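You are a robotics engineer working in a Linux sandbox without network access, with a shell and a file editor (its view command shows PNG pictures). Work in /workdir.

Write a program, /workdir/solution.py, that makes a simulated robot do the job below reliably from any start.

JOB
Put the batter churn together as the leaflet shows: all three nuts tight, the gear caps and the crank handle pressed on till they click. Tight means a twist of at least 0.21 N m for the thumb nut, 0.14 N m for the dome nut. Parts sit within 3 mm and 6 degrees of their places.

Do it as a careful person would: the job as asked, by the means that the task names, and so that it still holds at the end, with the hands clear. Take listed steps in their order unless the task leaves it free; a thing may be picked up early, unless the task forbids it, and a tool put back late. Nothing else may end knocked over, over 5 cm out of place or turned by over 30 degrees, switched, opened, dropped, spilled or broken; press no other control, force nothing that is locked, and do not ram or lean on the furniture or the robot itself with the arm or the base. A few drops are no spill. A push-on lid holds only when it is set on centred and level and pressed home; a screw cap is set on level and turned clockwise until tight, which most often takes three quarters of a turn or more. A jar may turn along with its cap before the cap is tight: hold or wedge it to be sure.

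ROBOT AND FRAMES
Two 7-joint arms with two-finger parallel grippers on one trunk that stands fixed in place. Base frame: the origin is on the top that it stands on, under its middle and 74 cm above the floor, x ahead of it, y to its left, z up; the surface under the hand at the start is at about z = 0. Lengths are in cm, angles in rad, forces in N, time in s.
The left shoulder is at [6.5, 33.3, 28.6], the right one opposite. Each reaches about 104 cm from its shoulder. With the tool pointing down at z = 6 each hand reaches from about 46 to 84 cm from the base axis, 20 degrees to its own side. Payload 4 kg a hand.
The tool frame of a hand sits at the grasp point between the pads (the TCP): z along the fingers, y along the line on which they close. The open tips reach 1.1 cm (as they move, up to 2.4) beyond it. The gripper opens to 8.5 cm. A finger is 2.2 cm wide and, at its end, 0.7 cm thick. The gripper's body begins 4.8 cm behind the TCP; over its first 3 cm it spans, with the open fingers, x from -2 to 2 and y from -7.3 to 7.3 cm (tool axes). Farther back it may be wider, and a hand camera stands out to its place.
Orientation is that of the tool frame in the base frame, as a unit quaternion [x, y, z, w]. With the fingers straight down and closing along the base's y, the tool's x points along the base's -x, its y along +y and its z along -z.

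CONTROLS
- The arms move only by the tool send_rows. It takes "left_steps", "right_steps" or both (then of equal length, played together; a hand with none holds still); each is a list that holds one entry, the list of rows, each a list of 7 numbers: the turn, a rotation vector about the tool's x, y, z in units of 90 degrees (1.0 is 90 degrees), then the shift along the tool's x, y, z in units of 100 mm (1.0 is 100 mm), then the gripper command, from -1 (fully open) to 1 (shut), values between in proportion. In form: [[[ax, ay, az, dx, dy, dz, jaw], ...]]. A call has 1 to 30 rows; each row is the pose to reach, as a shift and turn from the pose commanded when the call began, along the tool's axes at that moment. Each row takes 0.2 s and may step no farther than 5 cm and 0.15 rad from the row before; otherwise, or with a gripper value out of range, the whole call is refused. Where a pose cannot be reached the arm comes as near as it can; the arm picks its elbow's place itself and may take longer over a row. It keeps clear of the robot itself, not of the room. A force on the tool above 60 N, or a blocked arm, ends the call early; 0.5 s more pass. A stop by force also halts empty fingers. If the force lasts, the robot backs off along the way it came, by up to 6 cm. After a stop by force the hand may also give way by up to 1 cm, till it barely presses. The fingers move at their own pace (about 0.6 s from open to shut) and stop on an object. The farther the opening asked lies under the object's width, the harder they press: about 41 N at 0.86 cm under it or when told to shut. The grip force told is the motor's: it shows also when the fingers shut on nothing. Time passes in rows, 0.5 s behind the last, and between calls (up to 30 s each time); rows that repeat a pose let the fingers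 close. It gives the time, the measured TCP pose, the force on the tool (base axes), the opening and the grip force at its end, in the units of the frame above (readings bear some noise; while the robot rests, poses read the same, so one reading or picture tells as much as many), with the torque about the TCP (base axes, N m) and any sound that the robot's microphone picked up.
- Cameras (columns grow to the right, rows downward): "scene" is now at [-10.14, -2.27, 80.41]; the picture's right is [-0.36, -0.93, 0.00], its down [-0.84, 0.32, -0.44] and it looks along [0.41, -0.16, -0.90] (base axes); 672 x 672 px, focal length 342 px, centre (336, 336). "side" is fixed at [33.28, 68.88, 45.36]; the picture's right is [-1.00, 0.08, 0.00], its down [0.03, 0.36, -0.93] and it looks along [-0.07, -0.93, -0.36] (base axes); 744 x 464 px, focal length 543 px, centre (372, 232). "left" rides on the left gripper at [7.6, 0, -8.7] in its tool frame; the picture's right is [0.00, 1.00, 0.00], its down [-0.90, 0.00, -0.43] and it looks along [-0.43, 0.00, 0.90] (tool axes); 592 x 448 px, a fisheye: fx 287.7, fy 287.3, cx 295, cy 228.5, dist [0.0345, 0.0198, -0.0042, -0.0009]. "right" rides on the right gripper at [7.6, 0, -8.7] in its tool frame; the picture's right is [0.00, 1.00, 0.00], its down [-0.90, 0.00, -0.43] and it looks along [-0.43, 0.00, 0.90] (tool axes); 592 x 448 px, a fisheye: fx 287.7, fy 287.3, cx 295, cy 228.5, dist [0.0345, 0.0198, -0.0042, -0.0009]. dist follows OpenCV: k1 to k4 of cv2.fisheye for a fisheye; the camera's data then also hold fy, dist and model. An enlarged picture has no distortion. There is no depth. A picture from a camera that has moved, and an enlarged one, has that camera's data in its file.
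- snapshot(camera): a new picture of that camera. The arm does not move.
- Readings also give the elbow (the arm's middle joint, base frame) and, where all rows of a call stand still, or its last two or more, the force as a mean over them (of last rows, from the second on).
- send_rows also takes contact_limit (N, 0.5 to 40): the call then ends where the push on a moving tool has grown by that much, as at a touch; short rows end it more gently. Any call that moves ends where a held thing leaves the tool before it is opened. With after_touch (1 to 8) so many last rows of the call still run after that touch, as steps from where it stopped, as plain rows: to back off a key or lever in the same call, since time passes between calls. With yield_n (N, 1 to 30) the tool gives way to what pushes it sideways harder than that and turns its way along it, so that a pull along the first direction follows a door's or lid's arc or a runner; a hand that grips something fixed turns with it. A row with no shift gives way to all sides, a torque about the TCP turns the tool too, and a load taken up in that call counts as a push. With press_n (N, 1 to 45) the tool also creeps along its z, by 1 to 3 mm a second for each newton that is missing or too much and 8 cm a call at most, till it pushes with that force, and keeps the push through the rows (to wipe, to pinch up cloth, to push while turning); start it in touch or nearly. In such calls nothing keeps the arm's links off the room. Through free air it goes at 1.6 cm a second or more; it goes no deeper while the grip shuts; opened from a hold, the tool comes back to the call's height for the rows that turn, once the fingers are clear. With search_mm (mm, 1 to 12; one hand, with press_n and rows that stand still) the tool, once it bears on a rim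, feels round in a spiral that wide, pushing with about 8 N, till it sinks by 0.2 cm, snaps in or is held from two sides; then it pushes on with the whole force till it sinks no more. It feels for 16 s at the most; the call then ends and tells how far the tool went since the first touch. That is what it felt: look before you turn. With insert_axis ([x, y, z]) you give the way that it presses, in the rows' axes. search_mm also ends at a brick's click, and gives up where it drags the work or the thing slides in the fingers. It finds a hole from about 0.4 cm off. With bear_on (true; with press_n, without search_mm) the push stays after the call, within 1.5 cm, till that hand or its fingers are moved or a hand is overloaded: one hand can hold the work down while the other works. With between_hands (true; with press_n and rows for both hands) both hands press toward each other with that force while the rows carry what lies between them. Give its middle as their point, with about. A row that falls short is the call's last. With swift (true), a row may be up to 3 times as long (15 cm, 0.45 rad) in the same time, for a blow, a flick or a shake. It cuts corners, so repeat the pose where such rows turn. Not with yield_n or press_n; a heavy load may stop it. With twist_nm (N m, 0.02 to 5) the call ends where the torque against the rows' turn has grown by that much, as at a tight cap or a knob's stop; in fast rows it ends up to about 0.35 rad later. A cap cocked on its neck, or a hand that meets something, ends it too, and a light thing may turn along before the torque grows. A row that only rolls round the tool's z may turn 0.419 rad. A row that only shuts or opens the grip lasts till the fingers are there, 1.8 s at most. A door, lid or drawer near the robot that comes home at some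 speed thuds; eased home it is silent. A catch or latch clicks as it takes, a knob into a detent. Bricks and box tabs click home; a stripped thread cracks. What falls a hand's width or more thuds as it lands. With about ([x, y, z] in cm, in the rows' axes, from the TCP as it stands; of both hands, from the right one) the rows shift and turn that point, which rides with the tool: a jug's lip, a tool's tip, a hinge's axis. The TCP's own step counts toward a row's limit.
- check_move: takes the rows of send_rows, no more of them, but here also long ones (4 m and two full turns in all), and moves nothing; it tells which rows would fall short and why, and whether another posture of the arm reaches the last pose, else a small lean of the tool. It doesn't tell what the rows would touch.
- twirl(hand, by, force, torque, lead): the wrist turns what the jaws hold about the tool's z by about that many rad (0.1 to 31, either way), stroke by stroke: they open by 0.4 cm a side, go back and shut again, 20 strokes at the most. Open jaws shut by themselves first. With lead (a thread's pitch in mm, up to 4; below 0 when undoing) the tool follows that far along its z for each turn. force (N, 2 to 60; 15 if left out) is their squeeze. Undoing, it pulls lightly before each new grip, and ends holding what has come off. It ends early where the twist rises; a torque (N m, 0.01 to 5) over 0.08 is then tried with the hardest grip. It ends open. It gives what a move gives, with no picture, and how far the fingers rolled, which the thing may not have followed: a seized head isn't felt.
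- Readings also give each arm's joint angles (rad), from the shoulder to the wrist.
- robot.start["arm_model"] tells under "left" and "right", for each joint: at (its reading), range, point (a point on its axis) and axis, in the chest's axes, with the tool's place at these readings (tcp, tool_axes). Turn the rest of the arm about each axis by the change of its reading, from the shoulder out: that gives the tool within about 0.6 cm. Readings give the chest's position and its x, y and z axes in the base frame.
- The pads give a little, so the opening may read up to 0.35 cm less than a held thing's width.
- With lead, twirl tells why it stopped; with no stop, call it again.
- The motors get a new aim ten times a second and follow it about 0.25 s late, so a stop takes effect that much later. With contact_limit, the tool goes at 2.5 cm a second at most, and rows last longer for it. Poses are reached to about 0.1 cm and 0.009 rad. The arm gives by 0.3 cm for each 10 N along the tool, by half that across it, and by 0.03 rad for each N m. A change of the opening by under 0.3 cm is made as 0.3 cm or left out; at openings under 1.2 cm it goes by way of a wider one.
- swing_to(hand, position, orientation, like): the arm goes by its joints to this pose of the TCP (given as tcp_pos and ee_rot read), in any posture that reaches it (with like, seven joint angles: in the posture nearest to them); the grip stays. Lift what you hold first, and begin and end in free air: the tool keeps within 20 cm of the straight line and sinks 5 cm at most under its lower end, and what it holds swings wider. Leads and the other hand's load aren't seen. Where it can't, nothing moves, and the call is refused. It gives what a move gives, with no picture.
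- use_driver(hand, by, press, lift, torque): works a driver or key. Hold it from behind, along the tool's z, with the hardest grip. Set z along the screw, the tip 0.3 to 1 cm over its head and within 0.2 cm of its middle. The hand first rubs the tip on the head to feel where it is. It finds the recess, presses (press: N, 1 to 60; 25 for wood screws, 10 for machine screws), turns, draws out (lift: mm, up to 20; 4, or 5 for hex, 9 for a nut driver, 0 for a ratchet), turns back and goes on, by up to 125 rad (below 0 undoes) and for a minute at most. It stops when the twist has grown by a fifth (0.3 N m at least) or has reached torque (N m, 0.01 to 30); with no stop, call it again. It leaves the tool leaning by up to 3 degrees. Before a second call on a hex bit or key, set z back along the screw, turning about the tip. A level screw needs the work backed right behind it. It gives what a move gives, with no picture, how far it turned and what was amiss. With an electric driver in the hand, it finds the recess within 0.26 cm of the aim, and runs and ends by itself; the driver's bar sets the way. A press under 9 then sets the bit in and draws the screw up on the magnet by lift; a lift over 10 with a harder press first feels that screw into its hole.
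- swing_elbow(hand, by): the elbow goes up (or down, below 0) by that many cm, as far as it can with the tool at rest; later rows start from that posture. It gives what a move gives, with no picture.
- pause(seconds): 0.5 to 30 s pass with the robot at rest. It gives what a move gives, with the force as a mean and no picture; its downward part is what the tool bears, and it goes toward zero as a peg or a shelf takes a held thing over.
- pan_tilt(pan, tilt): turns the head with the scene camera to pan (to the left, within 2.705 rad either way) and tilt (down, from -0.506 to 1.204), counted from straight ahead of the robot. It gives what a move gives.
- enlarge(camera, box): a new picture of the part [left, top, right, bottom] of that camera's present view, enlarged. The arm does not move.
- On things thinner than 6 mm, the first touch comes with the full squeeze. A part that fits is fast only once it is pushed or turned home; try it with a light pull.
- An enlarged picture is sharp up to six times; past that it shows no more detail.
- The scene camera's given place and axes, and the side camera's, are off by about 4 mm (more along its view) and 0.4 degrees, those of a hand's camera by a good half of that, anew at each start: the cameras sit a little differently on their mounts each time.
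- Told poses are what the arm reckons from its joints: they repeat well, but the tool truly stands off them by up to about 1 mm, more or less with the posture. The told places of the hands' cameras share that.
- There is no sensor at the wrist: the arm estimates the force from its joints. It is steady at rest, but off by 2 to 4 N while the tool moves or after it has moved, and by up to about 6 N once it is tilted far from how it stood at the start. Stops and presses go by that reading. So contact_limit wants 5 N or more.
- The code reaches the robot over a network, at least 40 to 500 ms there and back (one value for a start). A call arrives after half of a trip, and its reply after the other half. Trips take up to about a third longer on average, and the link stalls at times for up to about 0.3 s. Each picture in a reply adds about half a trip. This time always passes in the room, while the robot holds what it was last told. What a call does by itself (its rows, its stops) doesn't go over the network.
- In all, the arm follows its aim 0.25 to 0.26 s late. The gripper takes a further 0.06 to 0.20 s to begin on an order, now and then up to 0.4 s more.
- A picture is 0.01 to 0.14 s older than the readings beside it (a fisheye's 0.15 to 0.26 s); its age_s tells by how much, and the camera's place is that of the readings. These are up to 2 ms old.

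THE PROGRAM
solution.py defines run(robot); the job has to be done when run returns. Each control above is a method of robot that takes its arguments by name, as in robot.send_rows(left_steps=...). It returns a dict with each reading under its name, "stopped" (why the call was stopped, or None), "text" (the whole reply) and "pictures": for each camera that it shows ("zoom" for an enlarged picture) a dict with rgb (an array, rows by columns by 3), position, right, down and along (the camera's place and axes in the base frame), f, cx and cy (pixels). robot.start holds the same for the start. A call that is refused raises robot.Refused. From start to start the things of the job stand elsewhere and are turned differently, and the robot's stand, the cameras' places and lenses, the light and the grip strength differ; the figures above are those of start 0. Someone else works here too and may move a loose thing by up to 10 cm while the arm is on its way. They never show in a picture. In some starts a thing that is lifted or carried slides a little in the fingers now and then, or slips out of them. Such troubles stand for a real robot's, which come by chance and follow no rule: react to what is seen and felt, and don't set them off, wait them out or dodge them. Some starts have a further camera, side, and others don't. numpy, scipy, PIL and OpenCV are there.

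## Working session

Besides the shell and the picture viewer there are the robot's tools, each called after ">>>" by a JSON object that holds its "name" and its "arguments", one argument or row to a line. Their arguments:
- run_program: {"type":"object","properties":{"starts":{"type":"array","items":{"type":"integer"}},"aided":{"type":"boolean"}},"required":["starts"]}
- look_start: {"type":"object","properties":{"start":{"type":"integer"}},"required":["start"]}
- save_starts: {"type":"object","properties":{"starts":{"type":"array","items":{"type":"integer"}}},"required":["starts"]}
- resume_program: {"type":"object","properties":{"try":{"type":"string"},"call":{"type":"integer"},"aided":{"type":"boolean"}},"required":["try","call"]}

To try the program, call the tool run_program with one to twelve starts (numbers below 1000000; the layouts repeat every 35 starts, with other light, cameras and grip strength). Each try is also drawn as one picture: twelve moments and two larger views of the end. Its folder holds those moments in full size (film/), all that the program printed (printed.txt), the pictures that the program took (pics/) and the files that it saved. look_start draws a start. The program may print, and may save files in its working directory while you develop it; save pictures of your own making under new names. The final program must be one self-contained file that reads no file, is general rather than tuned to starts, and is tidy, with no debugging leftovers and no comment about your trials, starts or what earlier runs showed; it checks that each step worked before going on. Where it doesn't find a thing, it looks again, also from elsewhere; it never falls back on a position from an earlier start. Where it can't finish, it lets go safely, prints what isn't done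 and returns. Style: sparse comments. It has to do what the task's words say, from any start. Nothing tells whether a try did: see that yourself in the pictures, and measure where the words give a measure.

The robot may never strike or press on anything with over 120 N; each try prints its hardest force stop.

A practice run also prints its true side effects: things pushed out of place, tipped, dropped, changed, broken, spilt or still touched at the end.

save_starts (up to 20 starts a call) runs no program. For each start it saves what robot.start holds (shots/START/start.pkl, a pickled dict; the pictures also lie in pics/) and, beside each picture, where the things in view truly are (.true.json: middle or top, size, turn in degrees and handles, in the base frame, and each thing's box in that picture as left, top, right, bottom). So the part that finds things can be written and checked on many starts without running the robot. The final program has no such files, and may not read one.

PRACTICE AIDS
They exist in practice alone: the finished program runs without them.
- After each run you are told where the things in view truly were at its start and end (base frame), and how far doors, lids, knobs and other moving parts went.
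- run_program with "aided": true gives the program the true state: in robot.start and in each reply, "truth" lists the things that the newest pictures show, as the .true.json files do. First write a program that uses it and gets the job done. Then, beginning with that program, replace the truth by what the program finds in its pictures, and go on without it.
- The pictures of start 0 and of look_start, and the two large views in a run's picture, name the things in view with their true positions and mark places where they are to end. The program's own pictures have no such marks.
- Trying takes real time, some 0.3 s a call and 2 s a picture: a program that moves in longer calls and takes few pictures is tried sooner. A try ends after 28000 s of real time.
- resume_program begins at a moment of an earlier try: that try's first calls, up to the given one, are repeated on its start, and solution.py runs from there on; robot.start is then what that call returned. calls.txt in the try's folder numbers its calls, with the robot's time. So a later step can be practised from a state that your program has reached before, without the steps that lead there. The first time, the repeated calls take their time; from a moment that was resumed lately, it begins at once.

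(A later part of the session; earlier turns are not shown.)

```bash
cd /workdir && cat src/d_arm.py && cat src/f_plan.py && cat src/g_robot.py
```

```text
# ---------------------------------------------------------------- arms

MAST = mast_shape()


def box_distance(points, low, high):
    beyond = np.maximum(low - points, points - high)
    return np.linalg.norm(np.maximum(beyond, 0), axis=-1) + np.minimum(beyond.max(-1), 0)


def link_distance(points, a, b):
    share = np.clip((points - a) @ (b - a) / ((b - a) @ (b - a)), 0, 1)
    return np.linalg.norm(points - a - share[:, None] * (b - a), axis=1)


class Linkage:
    """An arm as shoulder, elbow and wrist joints, sized from the robot's own model of it."""

    def __init__(self, model, chest):
        pose, points, axes = np.eye(4), [], []
        for at, point, axis in zip(model["at"], model["point"], model["axis"]):
            points.append(apply(pose, point) + chest)
            axes.append(pose[:3, :3] @ axis)
            pose = pose @ frame(point) @ turn(unit(np.array(axis)), -at) @ frame(-np.array(point))
        self.shoulder = np.r_[points[0][:2], points[1][2]]
        self.lengths = np.diff([points[1][2], points[3][2], points[5][2], (apply(pose, model["tcp"]) + chest)[2]])
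        self.signs = np.round(np.sum(axes, axis=1))
        self.low, self.high = np.array(model["range"]).T

    def forward(self, joints):
        """The tool's pose, the elbow and the wrist."""
        a, pose, stops = joints * self.signs, frame(self.shoulder), []
        for k, length in enumerate(self.lengths):
            pose = pose @ turn(UP, a[2 * k]) @ turn(Y, a[2 * k + 1]) @ shift(z=length)
            stops.append(pose[:3, 3])
        return pose @ turn(UP, a[6] + PI), stops[0], stops[1]

    def solve(self, tool, roll_margin=0.2):
        """The elbow-up joint angles for a tool pose, or None."""
        upper, lower, last = self.lengths
        wrist = tool[:3, 3] - last * tool[:3, 2] - self.shoulder
        span = np.linalg.norm(wrist)
        if not 15 < span < upper + lower - 1:
            return None
        swing = np.arctan2(wrist[1], wrist[0])
        lean = np.arctan2(np.hypot(*wrist[:2]), wrist[2]) - np.arccos((upper ** 2 + span ** 2 - lower ** 2) / (2 * upper * span))
        bend = PI - np.arccos((upper ** 2 + lower ** 2 - span ** 2) / (2 * upper * lower))
        rest = turn(Y, -lean - bend) @ turn(UP, -swing) @ tool @ turn(UP, PI)
        spin = np.arctan2(rest[1, 2], rest[0, 2]) if np.hypot(rest[0, 2], rest[1, 2]) > 0.02 else 0.0
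        spin = wrap(spin, PI) if abs(spin) > 2.2 else spin
        rest = turn(UP, -spin) @ rest
        nod = np.arctan2(rest[0, 2], rest[2, 2])
        joints = np.array([swing, lean, 0, bend, spin, nod, yaw_of(turn(Y, -nod) @ rest)]) * self.signs
        margin = np.array([0.8, 0.1, 0, 0.06, 0.3, 0.08, roll_margin])
        if lean < -0.6 or (joints < self.low + margin).any() or (joints > self.high - margin).any():
            return None
        return joints

    def links(self, joints):
        """Capsules (end, end, radius) round the arm from its base to the gripper."""
        tool, elbow, wrist = self.forward(joints)
        return [(self.shoulder * (1, 1, 0), self.shoulder - 8 * UP, 5.0), (self.shoulder, elbow, 6.0),
                (elbow, wrist, 5.2), (wrist, tool[:3, 3] - 17 * tool[:3, 2], 4.6)]

    def shape(self, joints, count=5):
        """The first links of the arm; the fifth is the gripper."""
        shape = Shape(0.8)
        for link in self.links(joints)[:count]:
            shape.tube(*link)
        if count == 5:
            shape = shape + Shape(0.8).slab(oblong(8, 7.3), -16, 2.4, (2, 0)).moved(self.forward(joints)[0])
        return shape


class Hand:
    def __init__(self, robot, side, readings):
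        self.robot, self.side, self.readings = robot, side, readings
        self.other = None
        self.linkage = Linkage(robot.start["arm_model"][side], np.array(robot.start["chest position"]))
        self.lens = View(robot.start["pictures"][side], np.eye(4), MOUNT, 0)
        self.lens.screen = Shape()
        self.mount = MOUNT
        self.aim = self.pose
        self.jaw, self.span = -1.0, 0.0
        self.load = self.grip = self.way_back = None
        self.heard = ""
        self.still = False

    def read(self, name):
        return np.array(self.readings[f"{self.side}_{name}"], float)

    @property
    def pose(self):
        return frame(self.read("tcp_pos"), Rotation.from_quat(self.read("ee_rot")).as_matrix())

    @property
    def joints(self):
        return self.read("joint angles")

    @property
    def opening(self):
        return float(self.read("grip_width"))

    @property
    def load_points(self):
        return None if self.load is None else apply(self.grip, self.load.kind.shape.cloud)

    @property
    def clicked(self):
        return "snap" in self.heard or "click" in self.heard

    def call(self, control, aim=None, **arguments):
        """Uses a control. The pose that the arm aims for is tracked, as it stops a little off it at random."""
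        reply = getattr(self.robot, control)(**arguments)
        self.readings.update(reply)
        self.heard += reply["text"]
        self.still = False
        off = np.ones(6) if aim is None or reply["stopped"] else six_of(inverse(aim) @ self.pose)
        self.aim = aim if np.linalg.norm(off[:3]) < 0.3 and np.linalg.norm(off[3:]) < 0.03 else self.pose
        if self.load and self.opening < 0.5 * self.span:
            thing, self.load = self.load, None
            thing.pose = self.pose @ self.grip
            raise Lost(thing, "has slipped out of the fingers")
        return reply

    def rows(self, steps, **options):
        rows = [[*(step[3:] / (PI / 2)), *(step[:3] / 10), self.jaw] for step in np.array(steps, float)]
        aim = None if "press_n" in options else self.aim @ twist(steps[-1])
        return self.call("send_rows", aim, **{self.side + "_steps": [np.array(rows).tolist()]}, **options)

    def move(self, target, pace=2.5, **options):
        """Goes straight to a pose, by pace cm a row; with a contact limit, returns whether that ended it."""
        while True:
            way = six_of(inverse(self.aim) @ target)
            count = int(max(np.linalg.norm(way[:3]) / pace, np.linalg.norm(way[3:]) / 0.1)) + 1
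            before = self.pose
            stopped = self.rows([way * (k + 1) / count for k in range(min(count, 30))], **options)["stopped"]
            if stopped and not options:
                raise Trouble("the hand was stopped on its way")
            if stopped or count <= 30 or np.allclose(before, self.pose, atol=0.05):
                return bool(stopped)

    def settle(self, target, within=0.04):
        """Comes down to a pose till it is met finely."""
        for _ in range(4):
            way = [six_of(inverse(self.aim) @ shift(*offset) @ target) for offset in ((0.15, 0.15, 0.4), (0, 0, 0.3), (0, 0, 0))]
            self.rows([way[0], way[0], way[1], way[1], way[2]])
            miss = (self.pose[:3, 3] - target[:3, 3]) * (1, 1, 0)
            dbg('   #settle', (self.pose[:3, 3] - target[:3, 3]) * 10, six_of(inverse(self.pose) @ target)[3:] * 1000)
            if np.linalg.norm(miss) < within:
                break
            self.aim = frame(0.35 * miss) @ self.aim

    def swing(self, target, joints):
        try:
            reply = self.call("swing_to", target, hand=self.side, position=target[:3, 3].tolist(), like=joints.tolist(),
                              orientation=Rotation.from_matrix(target[:3, :3]).as_quat().tolist())
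        except self.robot.Refused:
            return False
        if reply["stopped"] or np.linalg.norm(self.pose[:3, 3] - target[:3, 3]) > 1:
            raise Trouble("the arm was stopped on its way")
        return True

    def open(self, width):
        self.jaw = float(np.clip(1 - width / 4.25, -1, 1))
        self.rows([np.zeros(6)])

    def rest(self):
        if not self.still:
            self.call("pause", self.aim, seconds=0.5)
            self.still = True

    def glance(self):
        self.rest()
        picture = self.robot.snapshot(camera=self.side)["pictures"][self.side]
        arms = self.linkage.shape(self.joints, 2) + self.other.linkage.shape(self.other.joints) + MAST
        return View(picture, self.pose, self.mount, self.opening, arms)

    def look(self, point, radius):
        """A picture of that much round a point, enlarged as far as it goes."""
        self.rest()
        local = apply(inverse(self.pose @ self.mount), point)
        half = max(48, self.lens.focal[0] * np.arctan(radius / np.linalg.norm(local)))
        if half > 100 and half + np.linalg.norm(self.lens.pixels(local) - self.lens.centre) > 200:
            return self.glance()
        middle = np.clip(self.lens.pixels(local), half, self.lens.size - half)
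        box = [int(edge) for edge in (*(middle - half), *(middle + half))]
        picture = self.robot.enlarge(camera=self.side, box=box)["pictures"]["zoom"]
        return View(picture, self.pose, self.mount, self.opening)

    def inspect(self, pose, spots):
        """Close looks at those spots of a thing that are in view."""
        points = apply(pose, spots[:, :3])
        seen = self.lens.shows(apply(MOUNT @ inverse(self.pose @ self.mount), points), 10)
        return [self.look(point, radius) for point, radius in zip(points[seen], spots[seen, 3])]


# ---------------------------------------------------------------- planning

SHELF_DEPTH, SHELF_LOW, SHELF_HIGH = 25.0, 68.5, 105.0
CORNERS = np.array(list(itertools.product((0, 1), repeat=3)))


def thinned(points, cell):
    return points[np.unique(np.round(points / cell), axis=0, return_index=True)[1]]


class Space:
    """What one arm has to keep clear of."""

    def __init__(self, scene, hand, without=(), other_joints=None):
        self.hand, self.linkage = hand, hand.linkage
        other = hand.other.linkage.shape(hand.other.joints if other_joints is None else other_joints)
        self.things = scene.points([*without, hand.load])
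        self.bulk = np.concatenate([other.cloud, MAST.cloud])
        self.coarse = np.concatenate([thinned(self.things, 2.0), self.bulk])
        self.tree = cKDTree(np.concatenate([self.things, self.bulk]))
        self.tray = scene.one(TRAY)
        self.far, self.right = scene.walls

    def to_room(self, points):
        shelf = box_distance(points, np.array([self.far - SHELF_DEPTH, -200, SHELF_LOW]), np.array([200, 200, SHELF_HIGH]))
        return np.min([shelf, self.far - points[:, 0], points[:, 1] - self.right], 0)

    def to_table(self, points):
        heights = points[:, 2]
        if self.tray:
            half = np.array([*TRAY.size, TRAY_TOP])
            heights = np.minimum(heights, box_distance(apply(inverse(self.tray.pose), points), -half, half))
        return heights.min()

    def room(self, points):
        return min(self.tree.query(points)[0].min(), self.to_room(points).min())

    def way_out(self, points, least=4.5):
        """How far these points have to rise to be clear of what is round them."""
        around = cKDTree(points[:, :2]).query(self.things[:, :2], distance_upper_bound=1.5)[0] < 1.5
        return max(least, self.things[around, 2].max(initial=1) + 1.5 - points[:, 2].min())

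    def gap(self, joints, opening, tool=None, load=None):
        """The least room round the hand, the arm and the points of a load; bulky things are given more."""
        links = self.linkage.links(joints)
        tool = self.linkage.forward(joints)[0] if tool is None else tool
        boxes, local = hand_boxes(opening), inverse(tool)
        corners = np.where(CORNERS[:, None], boxes[:, 1], boxes[:, 0]).reshape(-1, 3)
        corners = apply(tool, np.r_[corners, corners * (1, -1, 1)])
        gaps = [self.to_room(corners).min() - 0.7, self.to_table(corners) + 0.3]
        centre = apply(tool, (1, 0, -7))
        for points, extra in ((self.things, 0), (self.bulk, 1.5)):
            near = apply(local, points[((points - centre) ** 2).sum(1) < 15.5 ** 2])
            if len(near):
                near[:, 1] = abs(near[:, 1])
                gaps.append(box_distance(near[:, None], boxes[:, 0], boxes[:, 1]).min() - extra)
        for a, b, radius in links[1:]:
            line = a + np.linspace(0.15, 1, 8)[:, None] * (b - a)
            gaps += [link_distance(self.coarse, a, b).min() - radius - 1.2, self.to_room(line).min() - radius - 0.8]
        front = np.r_[corners, [links[3][0], links[3][1]]]
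        body = np.r_[np.zeros(len(corners)), links[3][2], links[3][2]]
        if load is not None:
            load = apply(tool, load)
            gaps += [self.tree.query(load)[0].min(), self.to_table(load) + 0.3, self.to_room(load).min() - 0.7]
            front, body = np.r_[front, load], np.r_[body, np.zeros(len(load))]
        gaps += [(link_distance(front, a, b) - body).min() - radius - 1.5 for a, b, radius in links[:2]]
        return min(gaps)

    def reach(self, tool, opening, load=None):
        """The joint angles for a tool pose and the room there; no room if it is out of reach."""
        joints = self.linkage.solve(tool)
        return (None, -9.0) if joints is None else (joints, self.gap(joints, opening, tool, load))

    def straight(self, a, b, opening, load=None):
        way = six_of(inverse(a) @ b)
        count = int(np.linalg.norm(way[:3]) / 1.5) + 2
        return min(self.reach(a @ twist(way * share), opening, load)[1] for share in np.linspace(0, 1, count))

    def passable(self, a, b, opening, load, margin):
        count = int(abs((b - a) * (1.5, 1.5, 1.5, 1.5, 1, 1, 0.4)).max() / 0.06) + 3
        ends = [self.gap(joints, opening, load=load) for joints in (a, b)]
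        for k in sorted(range(1, count), key=lambda k: k % 4):
            wanted = min(margin, ends[0] - 0.15 + 0.25 * (k - 1), ends[1] - 0.15 + 0.25 * (count - 1 - k))
            if self.gap(a + (b - a) * k / count, opening, load=load) < wanted:
                return False
        return True

    def waypoints(self, start, goal, dice):
        """Poses over both ends of a way and high over the table; with dice, random ones as well."""
        base = self.linkage.shoulder * (1, 1, 0)
        for joints in (start, goal):
            tool = self.linkage.forward(joints)[0]
            inward = unit((0.8 * base + 28 * X - tool[:3, 3]) * (1, 1, 0))
            for rise, draw in ((6, 0), (12, 0), (20, 0), (8, 10), (16, 12), (26, 8), (0, 14)):
                yield frame(min(rise, max(0, 36 - tool[2, 3])) * UP + draw * inward) @ tool
            for _ in range(25 if dice else 0):
                offset = dice.uniform((-14, -14, -2), (14, 14, 14))
                yield frame(offset) @ tool @ twist(np.r_[0, 0, 0, dice.normal(0, (0.15, 0.15, 0.5))])
        for angle, radius, z in itertools.product((-0.9, -0.45, 0, 0.45, 0.9), (26, 36), (30, 38)):
            yaw = angle - (start[6] + goal[6]) / 2 * self.linkage.signs[6]
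            yield upright(base + radius * heading(angle) + z * UP, yaw) @ DOWN

    def route(self, start, goal, opening, load, dice):
        """Postures that lead from one to another in free air."""
        for margin, dice in ((1.8, None), (1.8, dice), (0.6, dice)):
            stops = (self.reach(pose, opening, load) for pose in self.waypoints(start, goal, dice))
            nodes = [start, goal] + [joints for joints, gap in stops if gap > margin]
            cost = np.array([[np.linalg.norm(a - b) + 0.3 for b in nodes] for a in nodes])
            checked = set()
            for _ in range(200):
                before = dijkstra(cost, indices=1, return_predecessors=True)[1]
                if before[0] < 0:
                    break
                path = [0]
                while path[-1] != 1:
                    path.append(before[path[-1]])
                for i, j in zip(path, path[1:]):
                    if (i, j) not in checked and not self.passable(nodes[i], nodes[j], opening, load, margin):
                        cost[i, j] = cost[j, i] = np.inf
                        break
                    checked.add((i, j))
                else:
                    return [nodes[k] for k in path[1:]]
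        raise Trouble("there is no free way for the arm")


# ---------------------------------------------------------------- getting about and looking round

TABLE = np.array(list(itertools.product(np.arange(6.0, 72, 4), np.arange(-86, 88, 4), [0])))


class Worker:
    def __init__(self, robot):
        readings = dict(robot.start)
        self.left, self.right = self.hands = [Hand(robot, side, readings) for side in ("left", "right")]
        self.left.other, self.right.other = self.right, self.left
        self.scene = Scene()
        self.failures, self.dice = 0, np.random.default_rng(0)

    def chance(self):
        """A random cost, so that a step that has failed is next tried in another way."""
        return 0.4 * min(self.failures, 3) * self.dice.random()

    def travel(self, hand, target):
        goal = hand.linkage.solve(target)
        if goal is None:
            raise Trouble("a pose is out of reach")
        for stop in Space(self.scene, hand).route(hand.joints, goal, hand.opening, hand.load_points, self.dice):
            start, done = hand.joints, 0.0
            stride = 1 / (int(abs(stop - start)[:6].max() / 1.1) + 1)
            while done < 0.999:
                joints = start + (stop - start) * (done + stride)
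                if hand.swing(target if stop is goal and done + stride > 0.999 else hand.linkage.forward(joints)[0], joints):
                    done += stride
                elif stride < 0.05:
                    raise Trouble("the arm finds no way")
                else:
                    stride /= 2

    def parking(self, hand):
        """The pose, as far out as the wall lets it, in which an arm waits."""
        outward = 1 if hand is self.left else -1
        space = Space(self.scene, hand)
        for angle in np.arange(1.2, -0.4, -0.15) * outward:
            pose = upright(hand.linkage.shoulder * (1, 1, 0) + 25 * heading(angle) + 35 * UP, angle) @ DOWN
            corners = apply(pose, [(x, y, -8) for x in (-6, 10) for y in (-7.3, 7.3)])
            if space.to_room(corners).min() > 3:
                break
        return pose

    def space_alone(self, hand, without=()):
        """What an arm has to keep clear of once the other is parked."""
        return Space(self.scene, hand, without, hand.other.linkage.solve(self.parking(hand.other)))

    def park(self, hand):
        pose = self.parking(hand)
        if np.linalg.norm(hand.pose[:3, 3] - pose[:3, 3]) > 2:
            self.travel(hand, pose)

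    def draw_back(self):
        """Brings the right elbow away from the wall and both hands out from under the shelf, without rising."""
        if self.right.read("elbow")[1] < self.right.linkage.shoulder[1] - 2:
            self.right.call("swing_elbow", hand="right", by=15)
        for hand in self.hands:
            if hand.pose[0, 3] > 33:
                hand.move(shift(32 - hand.pose[0, 3]) @ hand.pose)

    def vantages(self):
        """Poses over the table, and how clearly each of its spots shows from there."""
        fingers, eye = finger_shape(8.5), MOUNT[:3, 3]
        for hand, radius, angle, roll, z in itertools.product(self.hands, (28, 35, 43), np.arange(-1.8, 1.9, 0.3),
                                                              (0, 1.2, -1.2, 2.3, -2.3), (34, 28)):
            base = hand.linkage.shoulder * (1, 1, 0)
            pose = upright(base + radius * heading(angle) + z * UP, angle + roll) @ DOWN @ turn(Y, 0.2)
            if hand.linkage.solve(pose) is not None:
                local = apply(inverse(pose), TABLE)
                seen = hand.lens.shows(local, 25) & ~fingers.hides(local, eye, -0.3)
                yield hand, pose, seen * ramp(np.linalg.norm(local - eye, axis=1), 80, 38)

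    def lookouts(self, place=None):
        """Poses that each show the most of what has been seen least, above all round a place or else the tray."""
        options, seen = list(self.vantages()), np.zeros(len(TABLE))
        for _ in range(9):
            tray, worth = self.scene.one(TRAY), self.scene.on_table(TABLE) * 0.3 ** seen
            if place is not None or tray:
                distance = np.linalg.norm((TABLE - (tray.middle if place is None else place))[:, :2], axis=1)
                worth *= 1 + (8 if place is None else 40) * np.exp(-0.5 * (distance / 11) ** 2)
            options.sort(key=lambda option: -worth @ option[2] / (150 + apart(option[0].pose[:3, 3], option[1][:3, 3])))
            spaces = {hand: self.space_alone(hand) for hand in self.hands}
            hand, pose, clarity = next((option for option in options if spaces[option[0]].reach(option[1], 8.5)[1] > 1.5), [None] * 3)
            if not hand:
                return
            self.park(hand.other)
            self.travel(hand, pose)
            if hand.opening < 8 and not hand.load:
                hand.open(8.5)
            yield hand
            seen += clarity
            options = [option for option in options if apart(apply(option[1], MOUNT[:3, 3]), apply(pose, MOUNT[:3, 3])) > 8]

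    def explore(self, kind, place=None):
        """Looks over the table from one place after another till all things are known, or at least one of this kind."""
        views, scene = [], self.scene
        if kind.falls:
            scene.upset.add(kind)
        for hand in self.lookouts(place):
            views.append(hand.glance())
            chart = Map(views[-1])
            scene.find_large(chart, views)
            if scene.one(TRAY):
                scene.find_small(chart, hand)
            lacking = [other for other in LARGE + SMALL if scene.lacks(other, Scene.SURE * (other in SMALL and len(views) < 4))]
            dbg('vantage', len(views), hand.side, hand.pose[:3, 3], 'lacking', [k.name for k in lacking])
            if scene.right_wall and not lacking and len(views) > (kind in LARGE):
                break
        if _seen: report(scene, [u for v in _seen.values() for u in v], kind)
        if not scene.loose(kind):
            raise Trouble(f"no {kind.name} is to be seen")

    def search(self, lost, around=14):
        """Finds a lost thing anew, and the loose things round it."""
        self.scene.things = [thing for thing in self.scene.things if thing is not lost]
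        for thing in self.scene.things:
            if not thing.fitted and thing.kind is not LEAFLET and apart(thing.middle, lost.middle) < around + thing.kind.radius:
                thing.score = 0.0
        self.explore(lost.kind, lost.middle)

    def calibrate(self, hand):
        """Finds how the camera sits on the hand, by turning the hand over the foot."""
        self.park(hand.other)
        foot, base = self.scene.one(FOOT), hand.linkage.shoulder * (1, 1, 0)
        out = foot.pose[:3, 3] - base
        place = base + unit(out) * np.clip(np.linalg.norm(out), 26, 58) + 25 * UP
        bearing, aside = np.arctan2(out[1], out[0]), np.cross(UP, unit(out))
        stations = []
        for roll, step in ((-2.2, 0), (-0.75, 0), (0.75, 0), (2.2, 0), (1.6, 7)):
            poses = [upright(place + side * step * aside, bearing + roll) @ DOWN for side in (1, -1)]
            self.travel(hand, max(poses, key=lambda pose: Space(self.scene, hand).reach(pose, hand.opening)[1]))
            views = [hand.glance()]
            coarse = recognise(FOOT, views, [foot.pose], 1.2, 0.3, self.scene.cover([foot]))
            if coarse.score < 0.3:
                raise Lost(foot, "is not where it was")
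            views += hand.inspect(coarse.pose, FOOT.spots)
            fit = locate(FOOT.shape, views, [coarse.pose], lattice(0.4, 0.1, np.eye(3)), 0.1, (0.5, 0.5, 0.5, 0.01, 0.01, 0.02))
            stations += [(view, fit.pose) for view in views]
        values, start = np.zeros(12), upright(foot.pose[:3, 3] * (1, 1, 0), yaw_of(foot.pose))
        spread = np.array([0.3] * 3 + [0.006] * 3 + [1, 1, 0.005, 0.002, 0.002, 0.05])
        for softness in (3, 1.5, 1):
            found = [matches(FOOT.shape, view, pose, 3 + softness) for view, pose in stations]

            def misses(values):
                camera, placed = MOUNT @ twist(values[:6]), start @ twist(values[6:])
                return np.concatenate([((view.pixels(apply(inverse(view.tool @ camera) @ placed, points)) - uv) * normal).sum(1)
                                       for (view, _), (points, uv, normal, _) in zip(stations, found)])

            weight = np.concatenate([match[3] for match in found])
            values = solve(misses, values, spread, weight, softness, 6)
            for view, _ in stations:
                view.pose = view.tool @ MOUNT @ twist(values[:6])
            stations = [(view, start @ twist(values[6:])) for view, _ in stations]
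        quality = Fit(FOOT.shape, [view for view, _ in stations], stations[0][1], FLAT, 0.1).score
        dbg('calib', hand.side, values[:3], values[3:6] * 1000, 'foot', stations[0][1][:3, 3], 'med', np.median(abs(misses(values))).round(2), 'q', round(quality, 2))
        if quality < 0.5:
            raise Trouble("the views of the foot do not agree")
        hand.mount = MOUNT @ twist(values[:6])
        foot.pose = upright(stations[0][1][:3, 3], yaw_of(stations[0][1]))
```

```bash
cd /workdir && cat src/e_world.py
```

```text
# ---------------------------------------------------------------- things

FLAT = (0.5, 0.5, 0.1, 0.004, 0.004, 0.2)
LOOSE = (0.5, 0.5, 0.5, 0.2, 0.2, 0.2)
UPRIGHT_LEANS = (0, 0.15, 0.3, 0.45, 0.6, -0.2, -0.4)
STEEP_LEANS = (0.75, 0.9, 1.1, 1.5, -0.6, -0.8, -1.1, -1.5)
LOW_LEANS = (0, 0.35, -0.35, 0.6, -0.6, 0.8, -0.8, 0.95)

Grasp = collections.namedtuple("Grasp", "pose width")


def pinch(width, lowest, lean=0.0):
    """The tool's pose on an upright part, closing along y, with the pads ending at a height."""
    side = 1 if lean >= 0 else -1
    corner = shift(-side * (1.1 - 1.15 * abs(lean)), 0, lowest) @ DOWN @ turn(Y, lean)
    return corner @ shift(side * 1.1, 0, -tip_reach(width))


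def turns(count, period=2 * PI):
    return [turn(UP, k * period / count) for k in range(count)]


def rolls(axis, *angles):
    return [turn(axis, angle) for angle in angles]


class Kind:
    """What a thing looks like and how it is held.

    patch: its colour, the middle of that colour and the patch's half sizes. folds: its symmetry about z, 0 if round.
    spots: (x, y, z, radius) of what is worth a close look. hold: the width between the pads and their lowest z.
    rests: how it is found. falls: how else it may lie, and drum how it looks then. lays: how it may be set down.
    waists: (x, z, width, closing axis) of where it can be gripped lying down.
    """

    def __init__(self, name, shape, patch, folds=0, count=1, spots=None, hold=None, leans=UPRIGHT_LEANS,
                 sides=(np.eye(4),), twins=(), rests=(np.eye(4),), outline=None, spread=FLAT, keyed=True,
                 falls=(), drum=None, lays=(np.eye(4),), waists=()):
        self.name, self.shape, self.folds, self.count, self.twins = name, shape, folds, count, twins
        self.colour, self.mark, self.size = patch[0], np.array(patch[1], float), patch[2:]
        self.rests, self.outline, self.spread, self.drum = rests, outline or shape, spread, drum
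        self.falls, self.lays, self.waists = [self.grounded(fall) for fall in falls], lays, waists
        low, high = shape.cloud.min(0), shape.cloud.max(0)
        self.top, self.middle = high[2], (low + high) / 2
        self.radius = np.linalg.norm(shape.cloud - self.middle, axis=1).max()
        self.spots = np.array(spots or [(*self.middle, self.radius + 0.8)], float)
        self.hold, self.sides = hold, sides
        if hold:
            self.usual, self.steep = self.grasps(leans), self.grasps(STEEP_LEANS)
        self.keys = folds if keyed else 0
        self.symmetries = turns(self.keys or 24)

    def grounded(self, pose):
        return shift(z=-apply(pose, self.shape.cloud)[:, 2].min()) @ pose

    def model(self, pose):
        return self.drum if self.drum and tilt_of(pose) > 0.8 else self.shape

    def levelled(self, pose):
        """The pose with a round part spun so that its y lies level."""
        return pose if self.keys or abs(pose[2, 2]) > 0.95 else along(pose[:3, 3], pose[:3, 2], UP)

    def grasps(self, leans):
        return [Grasp(side @ pinch(*self.hold, lean), self.hold[0]) for lean in leans for side in self.sides]

    def low_grasps(self, pose):
        """Grasps on the thing lying down, as deep as what it lies on allows."""
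        pose, grasps = self.levelled(pose), []
        floor = apply(pose, self.shape.cloud)[:, 2].min()
        for x, z, width, axis in self.waists if tilt_of(pose) > 0.3 else ():
            point = apply(pose, (x, 0, z))
            across = np.cross(UP, pose[:3, 2]) + 0.05 * pose[:3, 1] if axis is None else pose[:3, :3] @ axis
            for way, lean in itertools.product(turns(2), LOW_LEANS if abs(across[2]) < 0.3 else ()):
                tool = upright((*point[:2], 0), np.arctan2(-across[0], across[1])) @ way
                grasps.append(Grasp(inverse(pose) @ tool @ pinch(width, max(floor + 0.17, point[2] - 0.9), lean), width))
        return grasps


def tipped(tilt, height):
    return shift(z=height) @ turn(Y, tilt)


ANY_TILT = rolls(Y, 0.5, 1.05, PI / 2, 2.1, 2.6, PI)
FOOT = Kind("foot", foot_shape(), ("red", (0, 0, 1.2), 13, 7.5), 2, spots=[(x, 0, 11.3, 2.2) for x in (POST_X, -POST_X)])
TRAY = Kind("tray", tray_shape(), ("grey", (0, 0, 0.4), 14.5, 8.3), 2)
RACK = Kind("rack", rack_shape(), ("wood", (0, 0, 4), 12, 2.7), 1)
LEAFLET = Kind("leaflet", leaflet_shape(), ("grey", (0, 0, 0), 15, 21), 1)
BOWL = Kind("bowl", bowl_shape(), ("grey", (0, 0, 5), 8, 7.9), hold=(0.3, 4.4), falls=rolls(Y, 0.15, 0.35),
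            sides=[shift(0, 7.82, 6.3) @ turn(X, -0.12) @ shift(z=-6.3)])
BRIDGE = Kind("bridge", bridge_shape(), ("red", (0, 0, 0), 12.5, 2.7), 2, hold=(0.8, 1.1), sides=turns(12, PI),
              spots=[(9.2, 0, 0, 4.2), (-9.2, 0, 0, 4.2), (0, 0, 2.5, 5.5)], spread=LOOSE,
              rests=[shift(z=z) @ turn(X, roll) for z, roll in ((1.2, 0), (3, 0), (3, 0.3), (3, -0.3), (3, 0.55), (3, -0.55))],
              falls=rolls(X, 1.5, -1.5, 2.04, -2.04) + rolls(Y, 0.25, -0.25, 2.68, -2.68),
              lays=rolls(X, 0, 0.5, 0.9) + rolls(Y, 0.6), waists=[(0, 3.3, 0.8, None), (0, -0.6, 5.4, Y)])
THUMB_NUT = Kind("thumb nut", thumb_nut_shape(), ("brass", (0, 0, 0.9), 1.3, 1.3), count=2, hold=(2.76, 0.2),
                 twins=turns(4, PI / 12), falls=ANY_TILT[:3], drum=drum_shape(1.36, 1.2, BRASS), lays=rolls(Y, 0, 0.4),
                 waists=[(0, 0.6, 2.76, None)])
WIPER = Kind("wiper", wiper_shape(), ("green", (0, 0, 1.2), 1.1, 1.1), 2, 2, hold=(1.6, 0.25), rests=[shift(z=8.0)],
             outline=wiper_shape().above(-3.6), drum=wiper_shape(), spread=(0.5, 0.5, 0.2, 0.03, 0.03, 0.2),
             falls=rolls(X, 1.2, 1.48, 1.8) + rolls(Y, 1.54),
             lays=rolls(X, 1.48) + rolls(Y, 1.54, 0.8) + rolls(X, 0.8),
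             waists=[(0, 1.65, 1.78, X), (0, 1.65, 1.6, Y), (0, -2.5, 1.4, X), (0, -2.5, 0.38, Y)])
BEATER = Kind("beater", beater_shape() + peg_shape() + cage_shape(), ("white", (0, 0, -0.1), 1.4, 1.4), 4, 2, hold=(0.7, 1.15),
              leans=(0, -0.25, 0.25, -0.5, -0.65, -0.8, -0.95), twins=turns(9, PI / 2), outline=beater_shape(),
              spread=LOOSE, keyed=False, rests=[tipped(1.52, 1.9), tipped(1.2, 4.4), tipped(0.89, 6.6), tipped(0.1, 9.4)],
              falls=rolls(Y, 1.9), lays=rolls(Y, 1.52, 1.1), waists=[(0, 0.1, 3.8, None), (0, -6.2, 2.7, None)])
SMALL_GEAR = Kind("small gear", small_gear_shape(), ("white", (0, 0, 1.4), 1.2, 1.2), 4, 2, hold=(2.35, 0.3),
                  sides=turns(8, PI / 2), twins=turns(4, PI / 2), falls=ANY_TILT[:3], drum=drum_shape(1.25, 1.8),
                  lays=rolls(Y, 0, 0.35), waists=[(0, 1.0, 2.4, None)])
CAP = Kind("gear cap", cap_shape(), ("black", (0, 0, 0.7), 0.9, 0.9), count=2, hold=(1.6, 0.2), falls=ANY_TILT,
           lays=rolls(Y, 0, 0.35, PI / 2), waists=[(0, 0.55, 1.6, None)])
LARGE_GEAR = Kind("large gear", large_gear_shape(), ("white", (0, 0, 2), 2.1, 2.1), 4, hold=(1.48, 3.5),
                  twins=turns(LARGE_TEETH), falls=rolls(Y, 0.4, PI / 2, 2.0), lays=rolls(Y, 0, 0.5),
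                  drum=drum_shape(2.23, 1.4).cone(1.4, 3.4, 1.25, top=ANY, base=False).slab(ring(0.9, 8), 3.4, 4.5),
                  waists=[(0, 2.6, 2.5, None)])
CRANK = Kind("crank arm", crank_shape(), ("red", (3, 0, 0.8), 3.8, 1.3), 1, hold=(3.0, 0.15), sides=turns(2),
             falls=[turn(Y, 0.11) @ fall for fall in rolls(X, PI / 2, -PI / 2)] + rolls(Y, 0.25, -0.25, 2.96),
             lays=rolls(X, 0, 0.8, -0.8) + rolls(Y, 0.8, -0.8, 1.1, -1.1),
             waists=[(2.5, 0.55, 1.1, UP), (0, 0.55, 3.0, Y), (4, 0.55, 2.35, Y)])
DOME_NUT = Kind("dome nut", dome_nut_shape(), ("white", (0, 0, 1.2), 1.2, 1.2), hold=(2.5, 0.2), falls=ANY_TILT,
                lays=rolls(Y, 0, 0.35, PI / 2), waists=[(0, 0.65, 2.5, None)])
HANDLE = Kind("crank handle", handle_shape(), ("black", (0, 0, 2), 1.3, 1.3), hold=(2.45, 1.2), falls=rolls(Y, 1.0, 1.45, 2.0, PI),
              lays=rolls(Y, 0, 1.45), waists=[(0, 2.5, 2.45, None)])
LARGE = (FOOT, TRAY, BRIDGE, BOWL)
SMALL = (WIPER, CRANK, THUMB_NUT, LARGE_GEAR, SMALL_GEAR, HANDLE, CAP, DOME_NUT, BEATER)
DECKS = {TRAY: TRAY_TOP, FOOT: FOOT_TOP, RACK: 4.0, BRIDGE: 0.0, BOWL: 0.1}


class Thing:
    def __init__(self, kind, pose, score=1.0):
        self.kind, self.pose, self.score, self.fitted = kind, pose, score, False

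    @property
    def body(self):
        return self.kind.shape.moved(self.pose)

    @property
    def middle(self):
        return apply(self.pose, self.kind.middle)


class Seat:
    """A part's place on another thing, or on the table.

    entry: how far above that place the part first meets it. spots: where to look, from that place.
    ways: the turns in which it may go there. play: how far above that place it may seem to be and yet be let go.
    sag: how it settles once it is let go.
    """

    def __init__(self, host, offset, entry=0.0, spots=(), marks=None, ways=(np.eye(4),), play=None, clicks=False,
                 sag=np.eye(4)):
        self.host, self.offset, self.entry, self.ways, self.clicks = host, offset, entry, ways, clicks
        self.spots, self.sag, self.part = np.array(spots, float), sag, None
        self.play = play or np.clip(entry / 4, 0.3, 0.7)
        self.marks = marks or host and host.kind.shape.moved(inverse(offset))

    @property
    def pose(self):
        return self.host.pose @ self.offset if self.host else self.offset

    @property
    def axis(self):
        return self.pose[:3, 2] if self.host else UP


def recognise(kind, views, poses, reach, step, cover, spread=None):
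    """The best fit of a kind of thing near any of the poses."""
    spread = spread or kind.spread
    if kind.model(poses[0]) is kind.drum:
        return locate(kind.drum, views, poses, lattice(reach, step), step, spread, cover, 4)
    fit = locate(kind.outline, views, poses, lattice(reach, step), step, spread, cover)
    if kind.twins and fit.score > 0.15:
        twins = scan(kind.shape, views, [fit.pose @ twin for twin in kind.twins], np.zeros((1, 3)), 0.05, cover)
        fit = max((Fit(kind.shape, views, pose, spread, 0.2, cover) for pose in twins), key=lambda fit: fit.score)
    return fit


def any_way(kind, views, guesses, reach, step, cover, fallen):
    """The best fit of a thing as it rests or, if things have fallen, in whatever way it lies clearly better."""
    fit = recognise(kind, views, guesses(kind.rests), reach, step, cover)
    others = [recognise(kind, views, guesses([fall]), reach, step, cover, LOOSE) for fall in kind.falls if fallen]
    return max([fit] + others, key=lambda other: other.merit + 0.06 * (other is fit))


def headings(kind, pose):
    """The turns about the vertical in which a thing that lies like this looks different."""
    if tilt_of(pose) > 0.05 and pose[2, 2] > -0.999:
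        reach = np.linalg.norm(apply(pose, kind.outline.cloud - kind.mark)[:, :2] - pose[:2, 3], axis=1).max()
        return np.linspace(0, 2 * PI, int(np.clip(8 * reach, 24, 60)), endpoint=False)
    return np.arange(0, 2 * PI / kind.folds, 0.2) if kind.folds else [0.0]


def spun(kind, views, pose, spread, cover):
    """The best fit of a thing that is about in place but may have turned."""
    fit = Fit(kind.shape, views, pose, spread, 0.3, cover)
    if kind.folds and kind in SMALL:
        poses = [fit.pose @ turn(UP, yaw) for yaw in np.arange(-PI / kind.folds, PI / kind.folds, 0.065)]
        fit = max(fit, locate(kind.shape, views, poses, lattice(0.08, 0.04), 0.04, spread, cover, 5), key=lambda fit: fit.score)
    return fit


class Scene:
    """Where the things and the walls are. A thing with no score is only thought to be where it last was."""
    SURE, LIKELY = 0.55, 0.4

    def __init__(self):
        self.things, self.letdowns, self.upset = [], [], set()
        self.clutter = MAST.cloud[:1]
        self.right_wall = None

    def all(self, kind):
        return [thing for thing in self.things if thing.kind is kind]

    def one(self, kind):
        return next(iter(self.all(kind)), None)

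    def loose(self, kind):
        return [thing for thing in self.all(kind) if thing.score and not thing.fitted]

    def lacks(self, kind, score=0.0):
        return sum(thing.score > score for thing in self.all(kind)) < kind.count

    @property
    def walls(self):
        """The x of the far wall, against which the leaflet stands, and the y of the right one."""
        leaflet = self.one(LEAFLET)
        return (leaflet.pose[0, 3] + LEAFLET_DEPTH if leaflet else 66.0), self.right_wall or -42.0

    def on_table(self, points):
        far, right = self.walls
        x, y = points[..., 0], points[..., 1]
        return (x < far + 3) & (y > (self.right_wall or -88) + 0.5) & (y < (right + 119 if self.right_wall else 88))

    def floor(self, point):
        """The height of what lies under a point."""
        heights = [0.0]
        for thing in self.things:
            if thing.kind in DECKS and tilt_of(thing.pose) < 0.1:
                deck = DECKS[thing.kind] + thing.pose[2, 3] * (thing.fitted or thing.kind is BRIDGE)
                if (abs(apply(inverse(thing.pose), point)[:2]) < thing.kind.size).all() and point[2] > deck - 0.6:
                    heights.append(deck)
        return max(heights)

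    def points(self, without):
        return np.concatenate([MAST.cloud[:1]] + [apply(thing.pose, thing.kind.shape.cloud)
                                                for thing in self.things if thing not in without])

    def cover(self, without=(), near=None):
        things = [thing for thing in self.things if thing.score and thing not in without]
        if near is not None:
            things = [thing for thing in things if apart(thing.middle, near) < thing.kind.radius + 14]
        cover = Shape()
        cover.solids = [planes for thing in things for planes in thing.body.solids]
        return cover

    def note(self, kind, fit):
        """Takes in a find, unless better ones already account for its place or its kind."""
        score = fit.merit if kind in SMALL else fit.score
        found = Thing(kind, fit.pose, score)
        found.score *= 0.8 ** sum(thing.kind is kind and apart(thing.middle, found.middle) < 1 for thing in self.letdowns)
        near = 2.0 if kind not in (CAP, HANDLE) else 1.4
        rivals = [thing for thing in self.things if not thing.fitted and (thing.kind in SMALL) == (kind in SMALL)
                  and np.linalg.norm(thing.middle - found.middle) < near]
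        if len([thing for thing in self.all(kind) if thing not in rivals]) >= kind.count:
            rivals.append(min(self.all(kind), key=lambda thing: (thing.score + thing.fitted, apart(thing.middle, found.middle))))
        if score > self.LIKELY and all(thing.score < found.score and not thing.fitted for thing in rivals):
            self.things = [thing for thing in self.things if thing not in rivals] + [found]

    def unexplained(self, chart, bare=(RACK,)):
        """The cells of a map that lie on the table and show no thing known for sure, but for some kinds."""
        points = chart.POINTS[::2, ::2]
        known = self.cover([thing for thing in self.things if thing.score < self.SURE and thing.kind in SMALL or thing.kind in bare])
        free = ~known.hides(points.reshape(-1, 3) * (1, 1, 0.6), chart.view.eye, -0.3).reshape(points.shape[:2])
        free &= self.on_table(points)
        return cv2.resize(free.astype(np.uint8), chart.valid.shape[::-1], interpolation=cv2.INTER_NEAREST) > 0

    def guesses(self, kind, patch, eye, rests):
        """Poses in which a kind of thing would show as this patch."""
        def sighted(z):
            return eye + (patch[:3, 3] - eye) * (z - eye[2]) / (patch[2, 3] - eye[2])

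        floors = {self.floor(sighted(z + 0.5)) for z in ((0, 1.2, 4, BRIDGE_TOP) if kind in self.upset else (0,))}
        poses = []
        for rest, floor in itertools.product(rests, floors if kind in SMALL and rests is not WIPER.rests else [0.0]):
            yaws = headings(kind, rest)
            if kind.size[0] > 1.5 * kind.size[1]:
                yaws = [yaw_of(patch) + k * PI + swing for k in range(2 // kind.folds) for swing in (-0.06, 0, 0.06)]
            for yaw in yaws:
                pose = upright((0, 0, floor), yaw) @ rest
                mark = apply(pose, kind.mark)
                poses.append(frame(sighted(mark[2]) - mark) @ pose)
        return poses

    def identify(self, kind, patch, eye, views, cover):
        reach, step = (1.0, 0.25) if kind in SMALL else (2.5, 0.5)
        return any_way(kind, views, lambda rests: self.guesses(kind, patch, eye, rests), reach, step, cover, kind in self.upset)

    def refine(self, thing, views, pose, cover):
        """A thing's pose in views from two sides: flat on what it stands on, unless it clearly lies otherwise."""
        kind, middle = thing.kind, apply(pose, thing.kind.middle)
        fits = [(0.0, Fit(kind.model(pose), views, pose, LOOSE, 0.3, cover))]
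        if kind.spread is FLAT and tilt_of(pose) < 0.3:
            prior = upright((*pose[:2, 3], thing.pose[2, 3] if thing.fitted else self.floor(middle)), yaw_of(pose))
            fits.append((0.08, Fit(kind.shape, views, pose, FLAT, 0.3, cover, prior)))
        if kind in self.upset and kind in SMALL and not thing.fitted:
            def guesses(rests):
                ways = [turn(UP, yaw) @ rest for rest in rests for yaw in headings(kind, rest)]
                return [frame(middle - apply(way, kind.middle)) @ way for way in ways]

            fits.append((-0.05, any_way(kind, views, guesses, 0.4, 0.2, cover, True)))
        return max(fits, key=lambda fit: fit[0] + fit[1].score)[1]

    def find_large(self, chart, views):
        self.right_wall = self.right_wall or chart.right_edge()
        if self.lacks(LEAFLET, self.SURE):
            poses = [upright((51, y, 0), yaw) for y in range(-40, 41, 10) for yaw in (-0.08, -0.04, 0, 0.04, 0.08)]
            fit = locate(LEAFLET.shape, views, poses, lattice(7, 0.7), 0.7, FLAT, keep=5)
            if fit.count > 55:
                self.note(LEAFLET, fit)
        for kind in LARGE:
            for thing in self.loose(kind) if len(views) > 1 else ():
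                fit = recognise(kind, views, [thing.pose], 0.8, 0.4, self.cover([thing]), LOOSE if kind in self.upset else None)
                if fit.score > self.LIKELY or kind in self.upset:
                    thing.pose, thing.score = fit.pose, fit.score
            if self.lacks(kind, self.SURE if kind in self.upset else 0):
                cover, bare = self.cover(self.all(kind)), (RACK, kind)
                for patch in chart.patches(kind.colour, *kind.size, self.unexplained(chart, bare))[:3]:
                    fit = self.identify(kind, patch, chart.view.eye, views, cover)
                    dbg('  large', kind.name, patch[:2, 3], round(fit.score, 2), fit.count)
                    if fit.count > 45:
                        self.note(kind, fit)
        if self.loose(BRIDGE) and len(self.clutter) == 1:
            around = lattice(16, 2)
            self.clutter = around[np.linalg.norm(around, axis=1) < 16.5] + self.one(BRIDGE).middle * (1, 1, 0)

    def find_rack(self, view):
        """Finds the rack from a wiper that stands in it, and with it the other wiper."""
        poses = [upright(wiper.pose[:3, 3] * (1, 1, 0), yaw_of(wiper.pose) + flip + swing) @ shift(-slot)
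                 for wiper in self.loose(WIPER) for flip in (0, PI) for swing in (-0.1, 0, 0.1) for slot in (4.85, 10.35)]
        poses += [rack.pose for rack in self.all(RACK)]
        if poses:
            self.note(RACK, recognise(RACK, [view], poses, 1.0, 0.5, self.cover(self.all(RACK))))

    def find_small(self, chart, hand):
        view, close_ups = chart.view, []
        chart.tray = (abs(apply(inverse(self.one(TRAY).pose), chart.POINTS)[..., :2]) < np.add(TRAY.size, 0.2)).all(-1)
        for kind in SMALL:
            patches = []
            for bare in ((RACK,), (RACK, FOOT, BRIDGE))[:self.lacks(kind, self.SURE) * (1 + (kind in self.upset))]:
                found = chart.patches(kind.colour, *kind.size, self.unexplained(chart, bare))
                patches += [patch for patch in found if np.linalg.norm(patch[:3, 3] - view.eye) < 68
                            and all(apart(patch[:3, 3], other[:3, 3]) > 0.5 for other in patches)][:kind.count + 7]
            for patch in patches:
                ball = patch[:3, 3] + kind.radius * np.r_[np.eye(3), -np.eye(3)] * (1, 1, 0)
                close_up = next((other for other in close_ups if other.shows(ball).all()), None)
                if close_up is None:
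                    close_up = hand.look(patch[:3, 3], kind.radius * (1.5 if kind is WIPER in self.upset else 1) + 3)
                    close_ups.append(close_up)
                cover = self.cover([thing for thing in self.things if thing.kind in SMALL], patch[:3, 3])
                fit = self.identify(kind, patch, view.eye, [close_up], cover)
                dbg('  small', kind.name, patch[:2, 3], round(fit.score, 2), fit.count, round(tilt_of(fit.pose), 2), round(fit.weakest, 2))
                self.note(kind, fit)
                if not self.lacks(kind, self.SURE):
                    break
            if kind is WIPER and self.lacks(RACK):
                self.find_rack(view)
```

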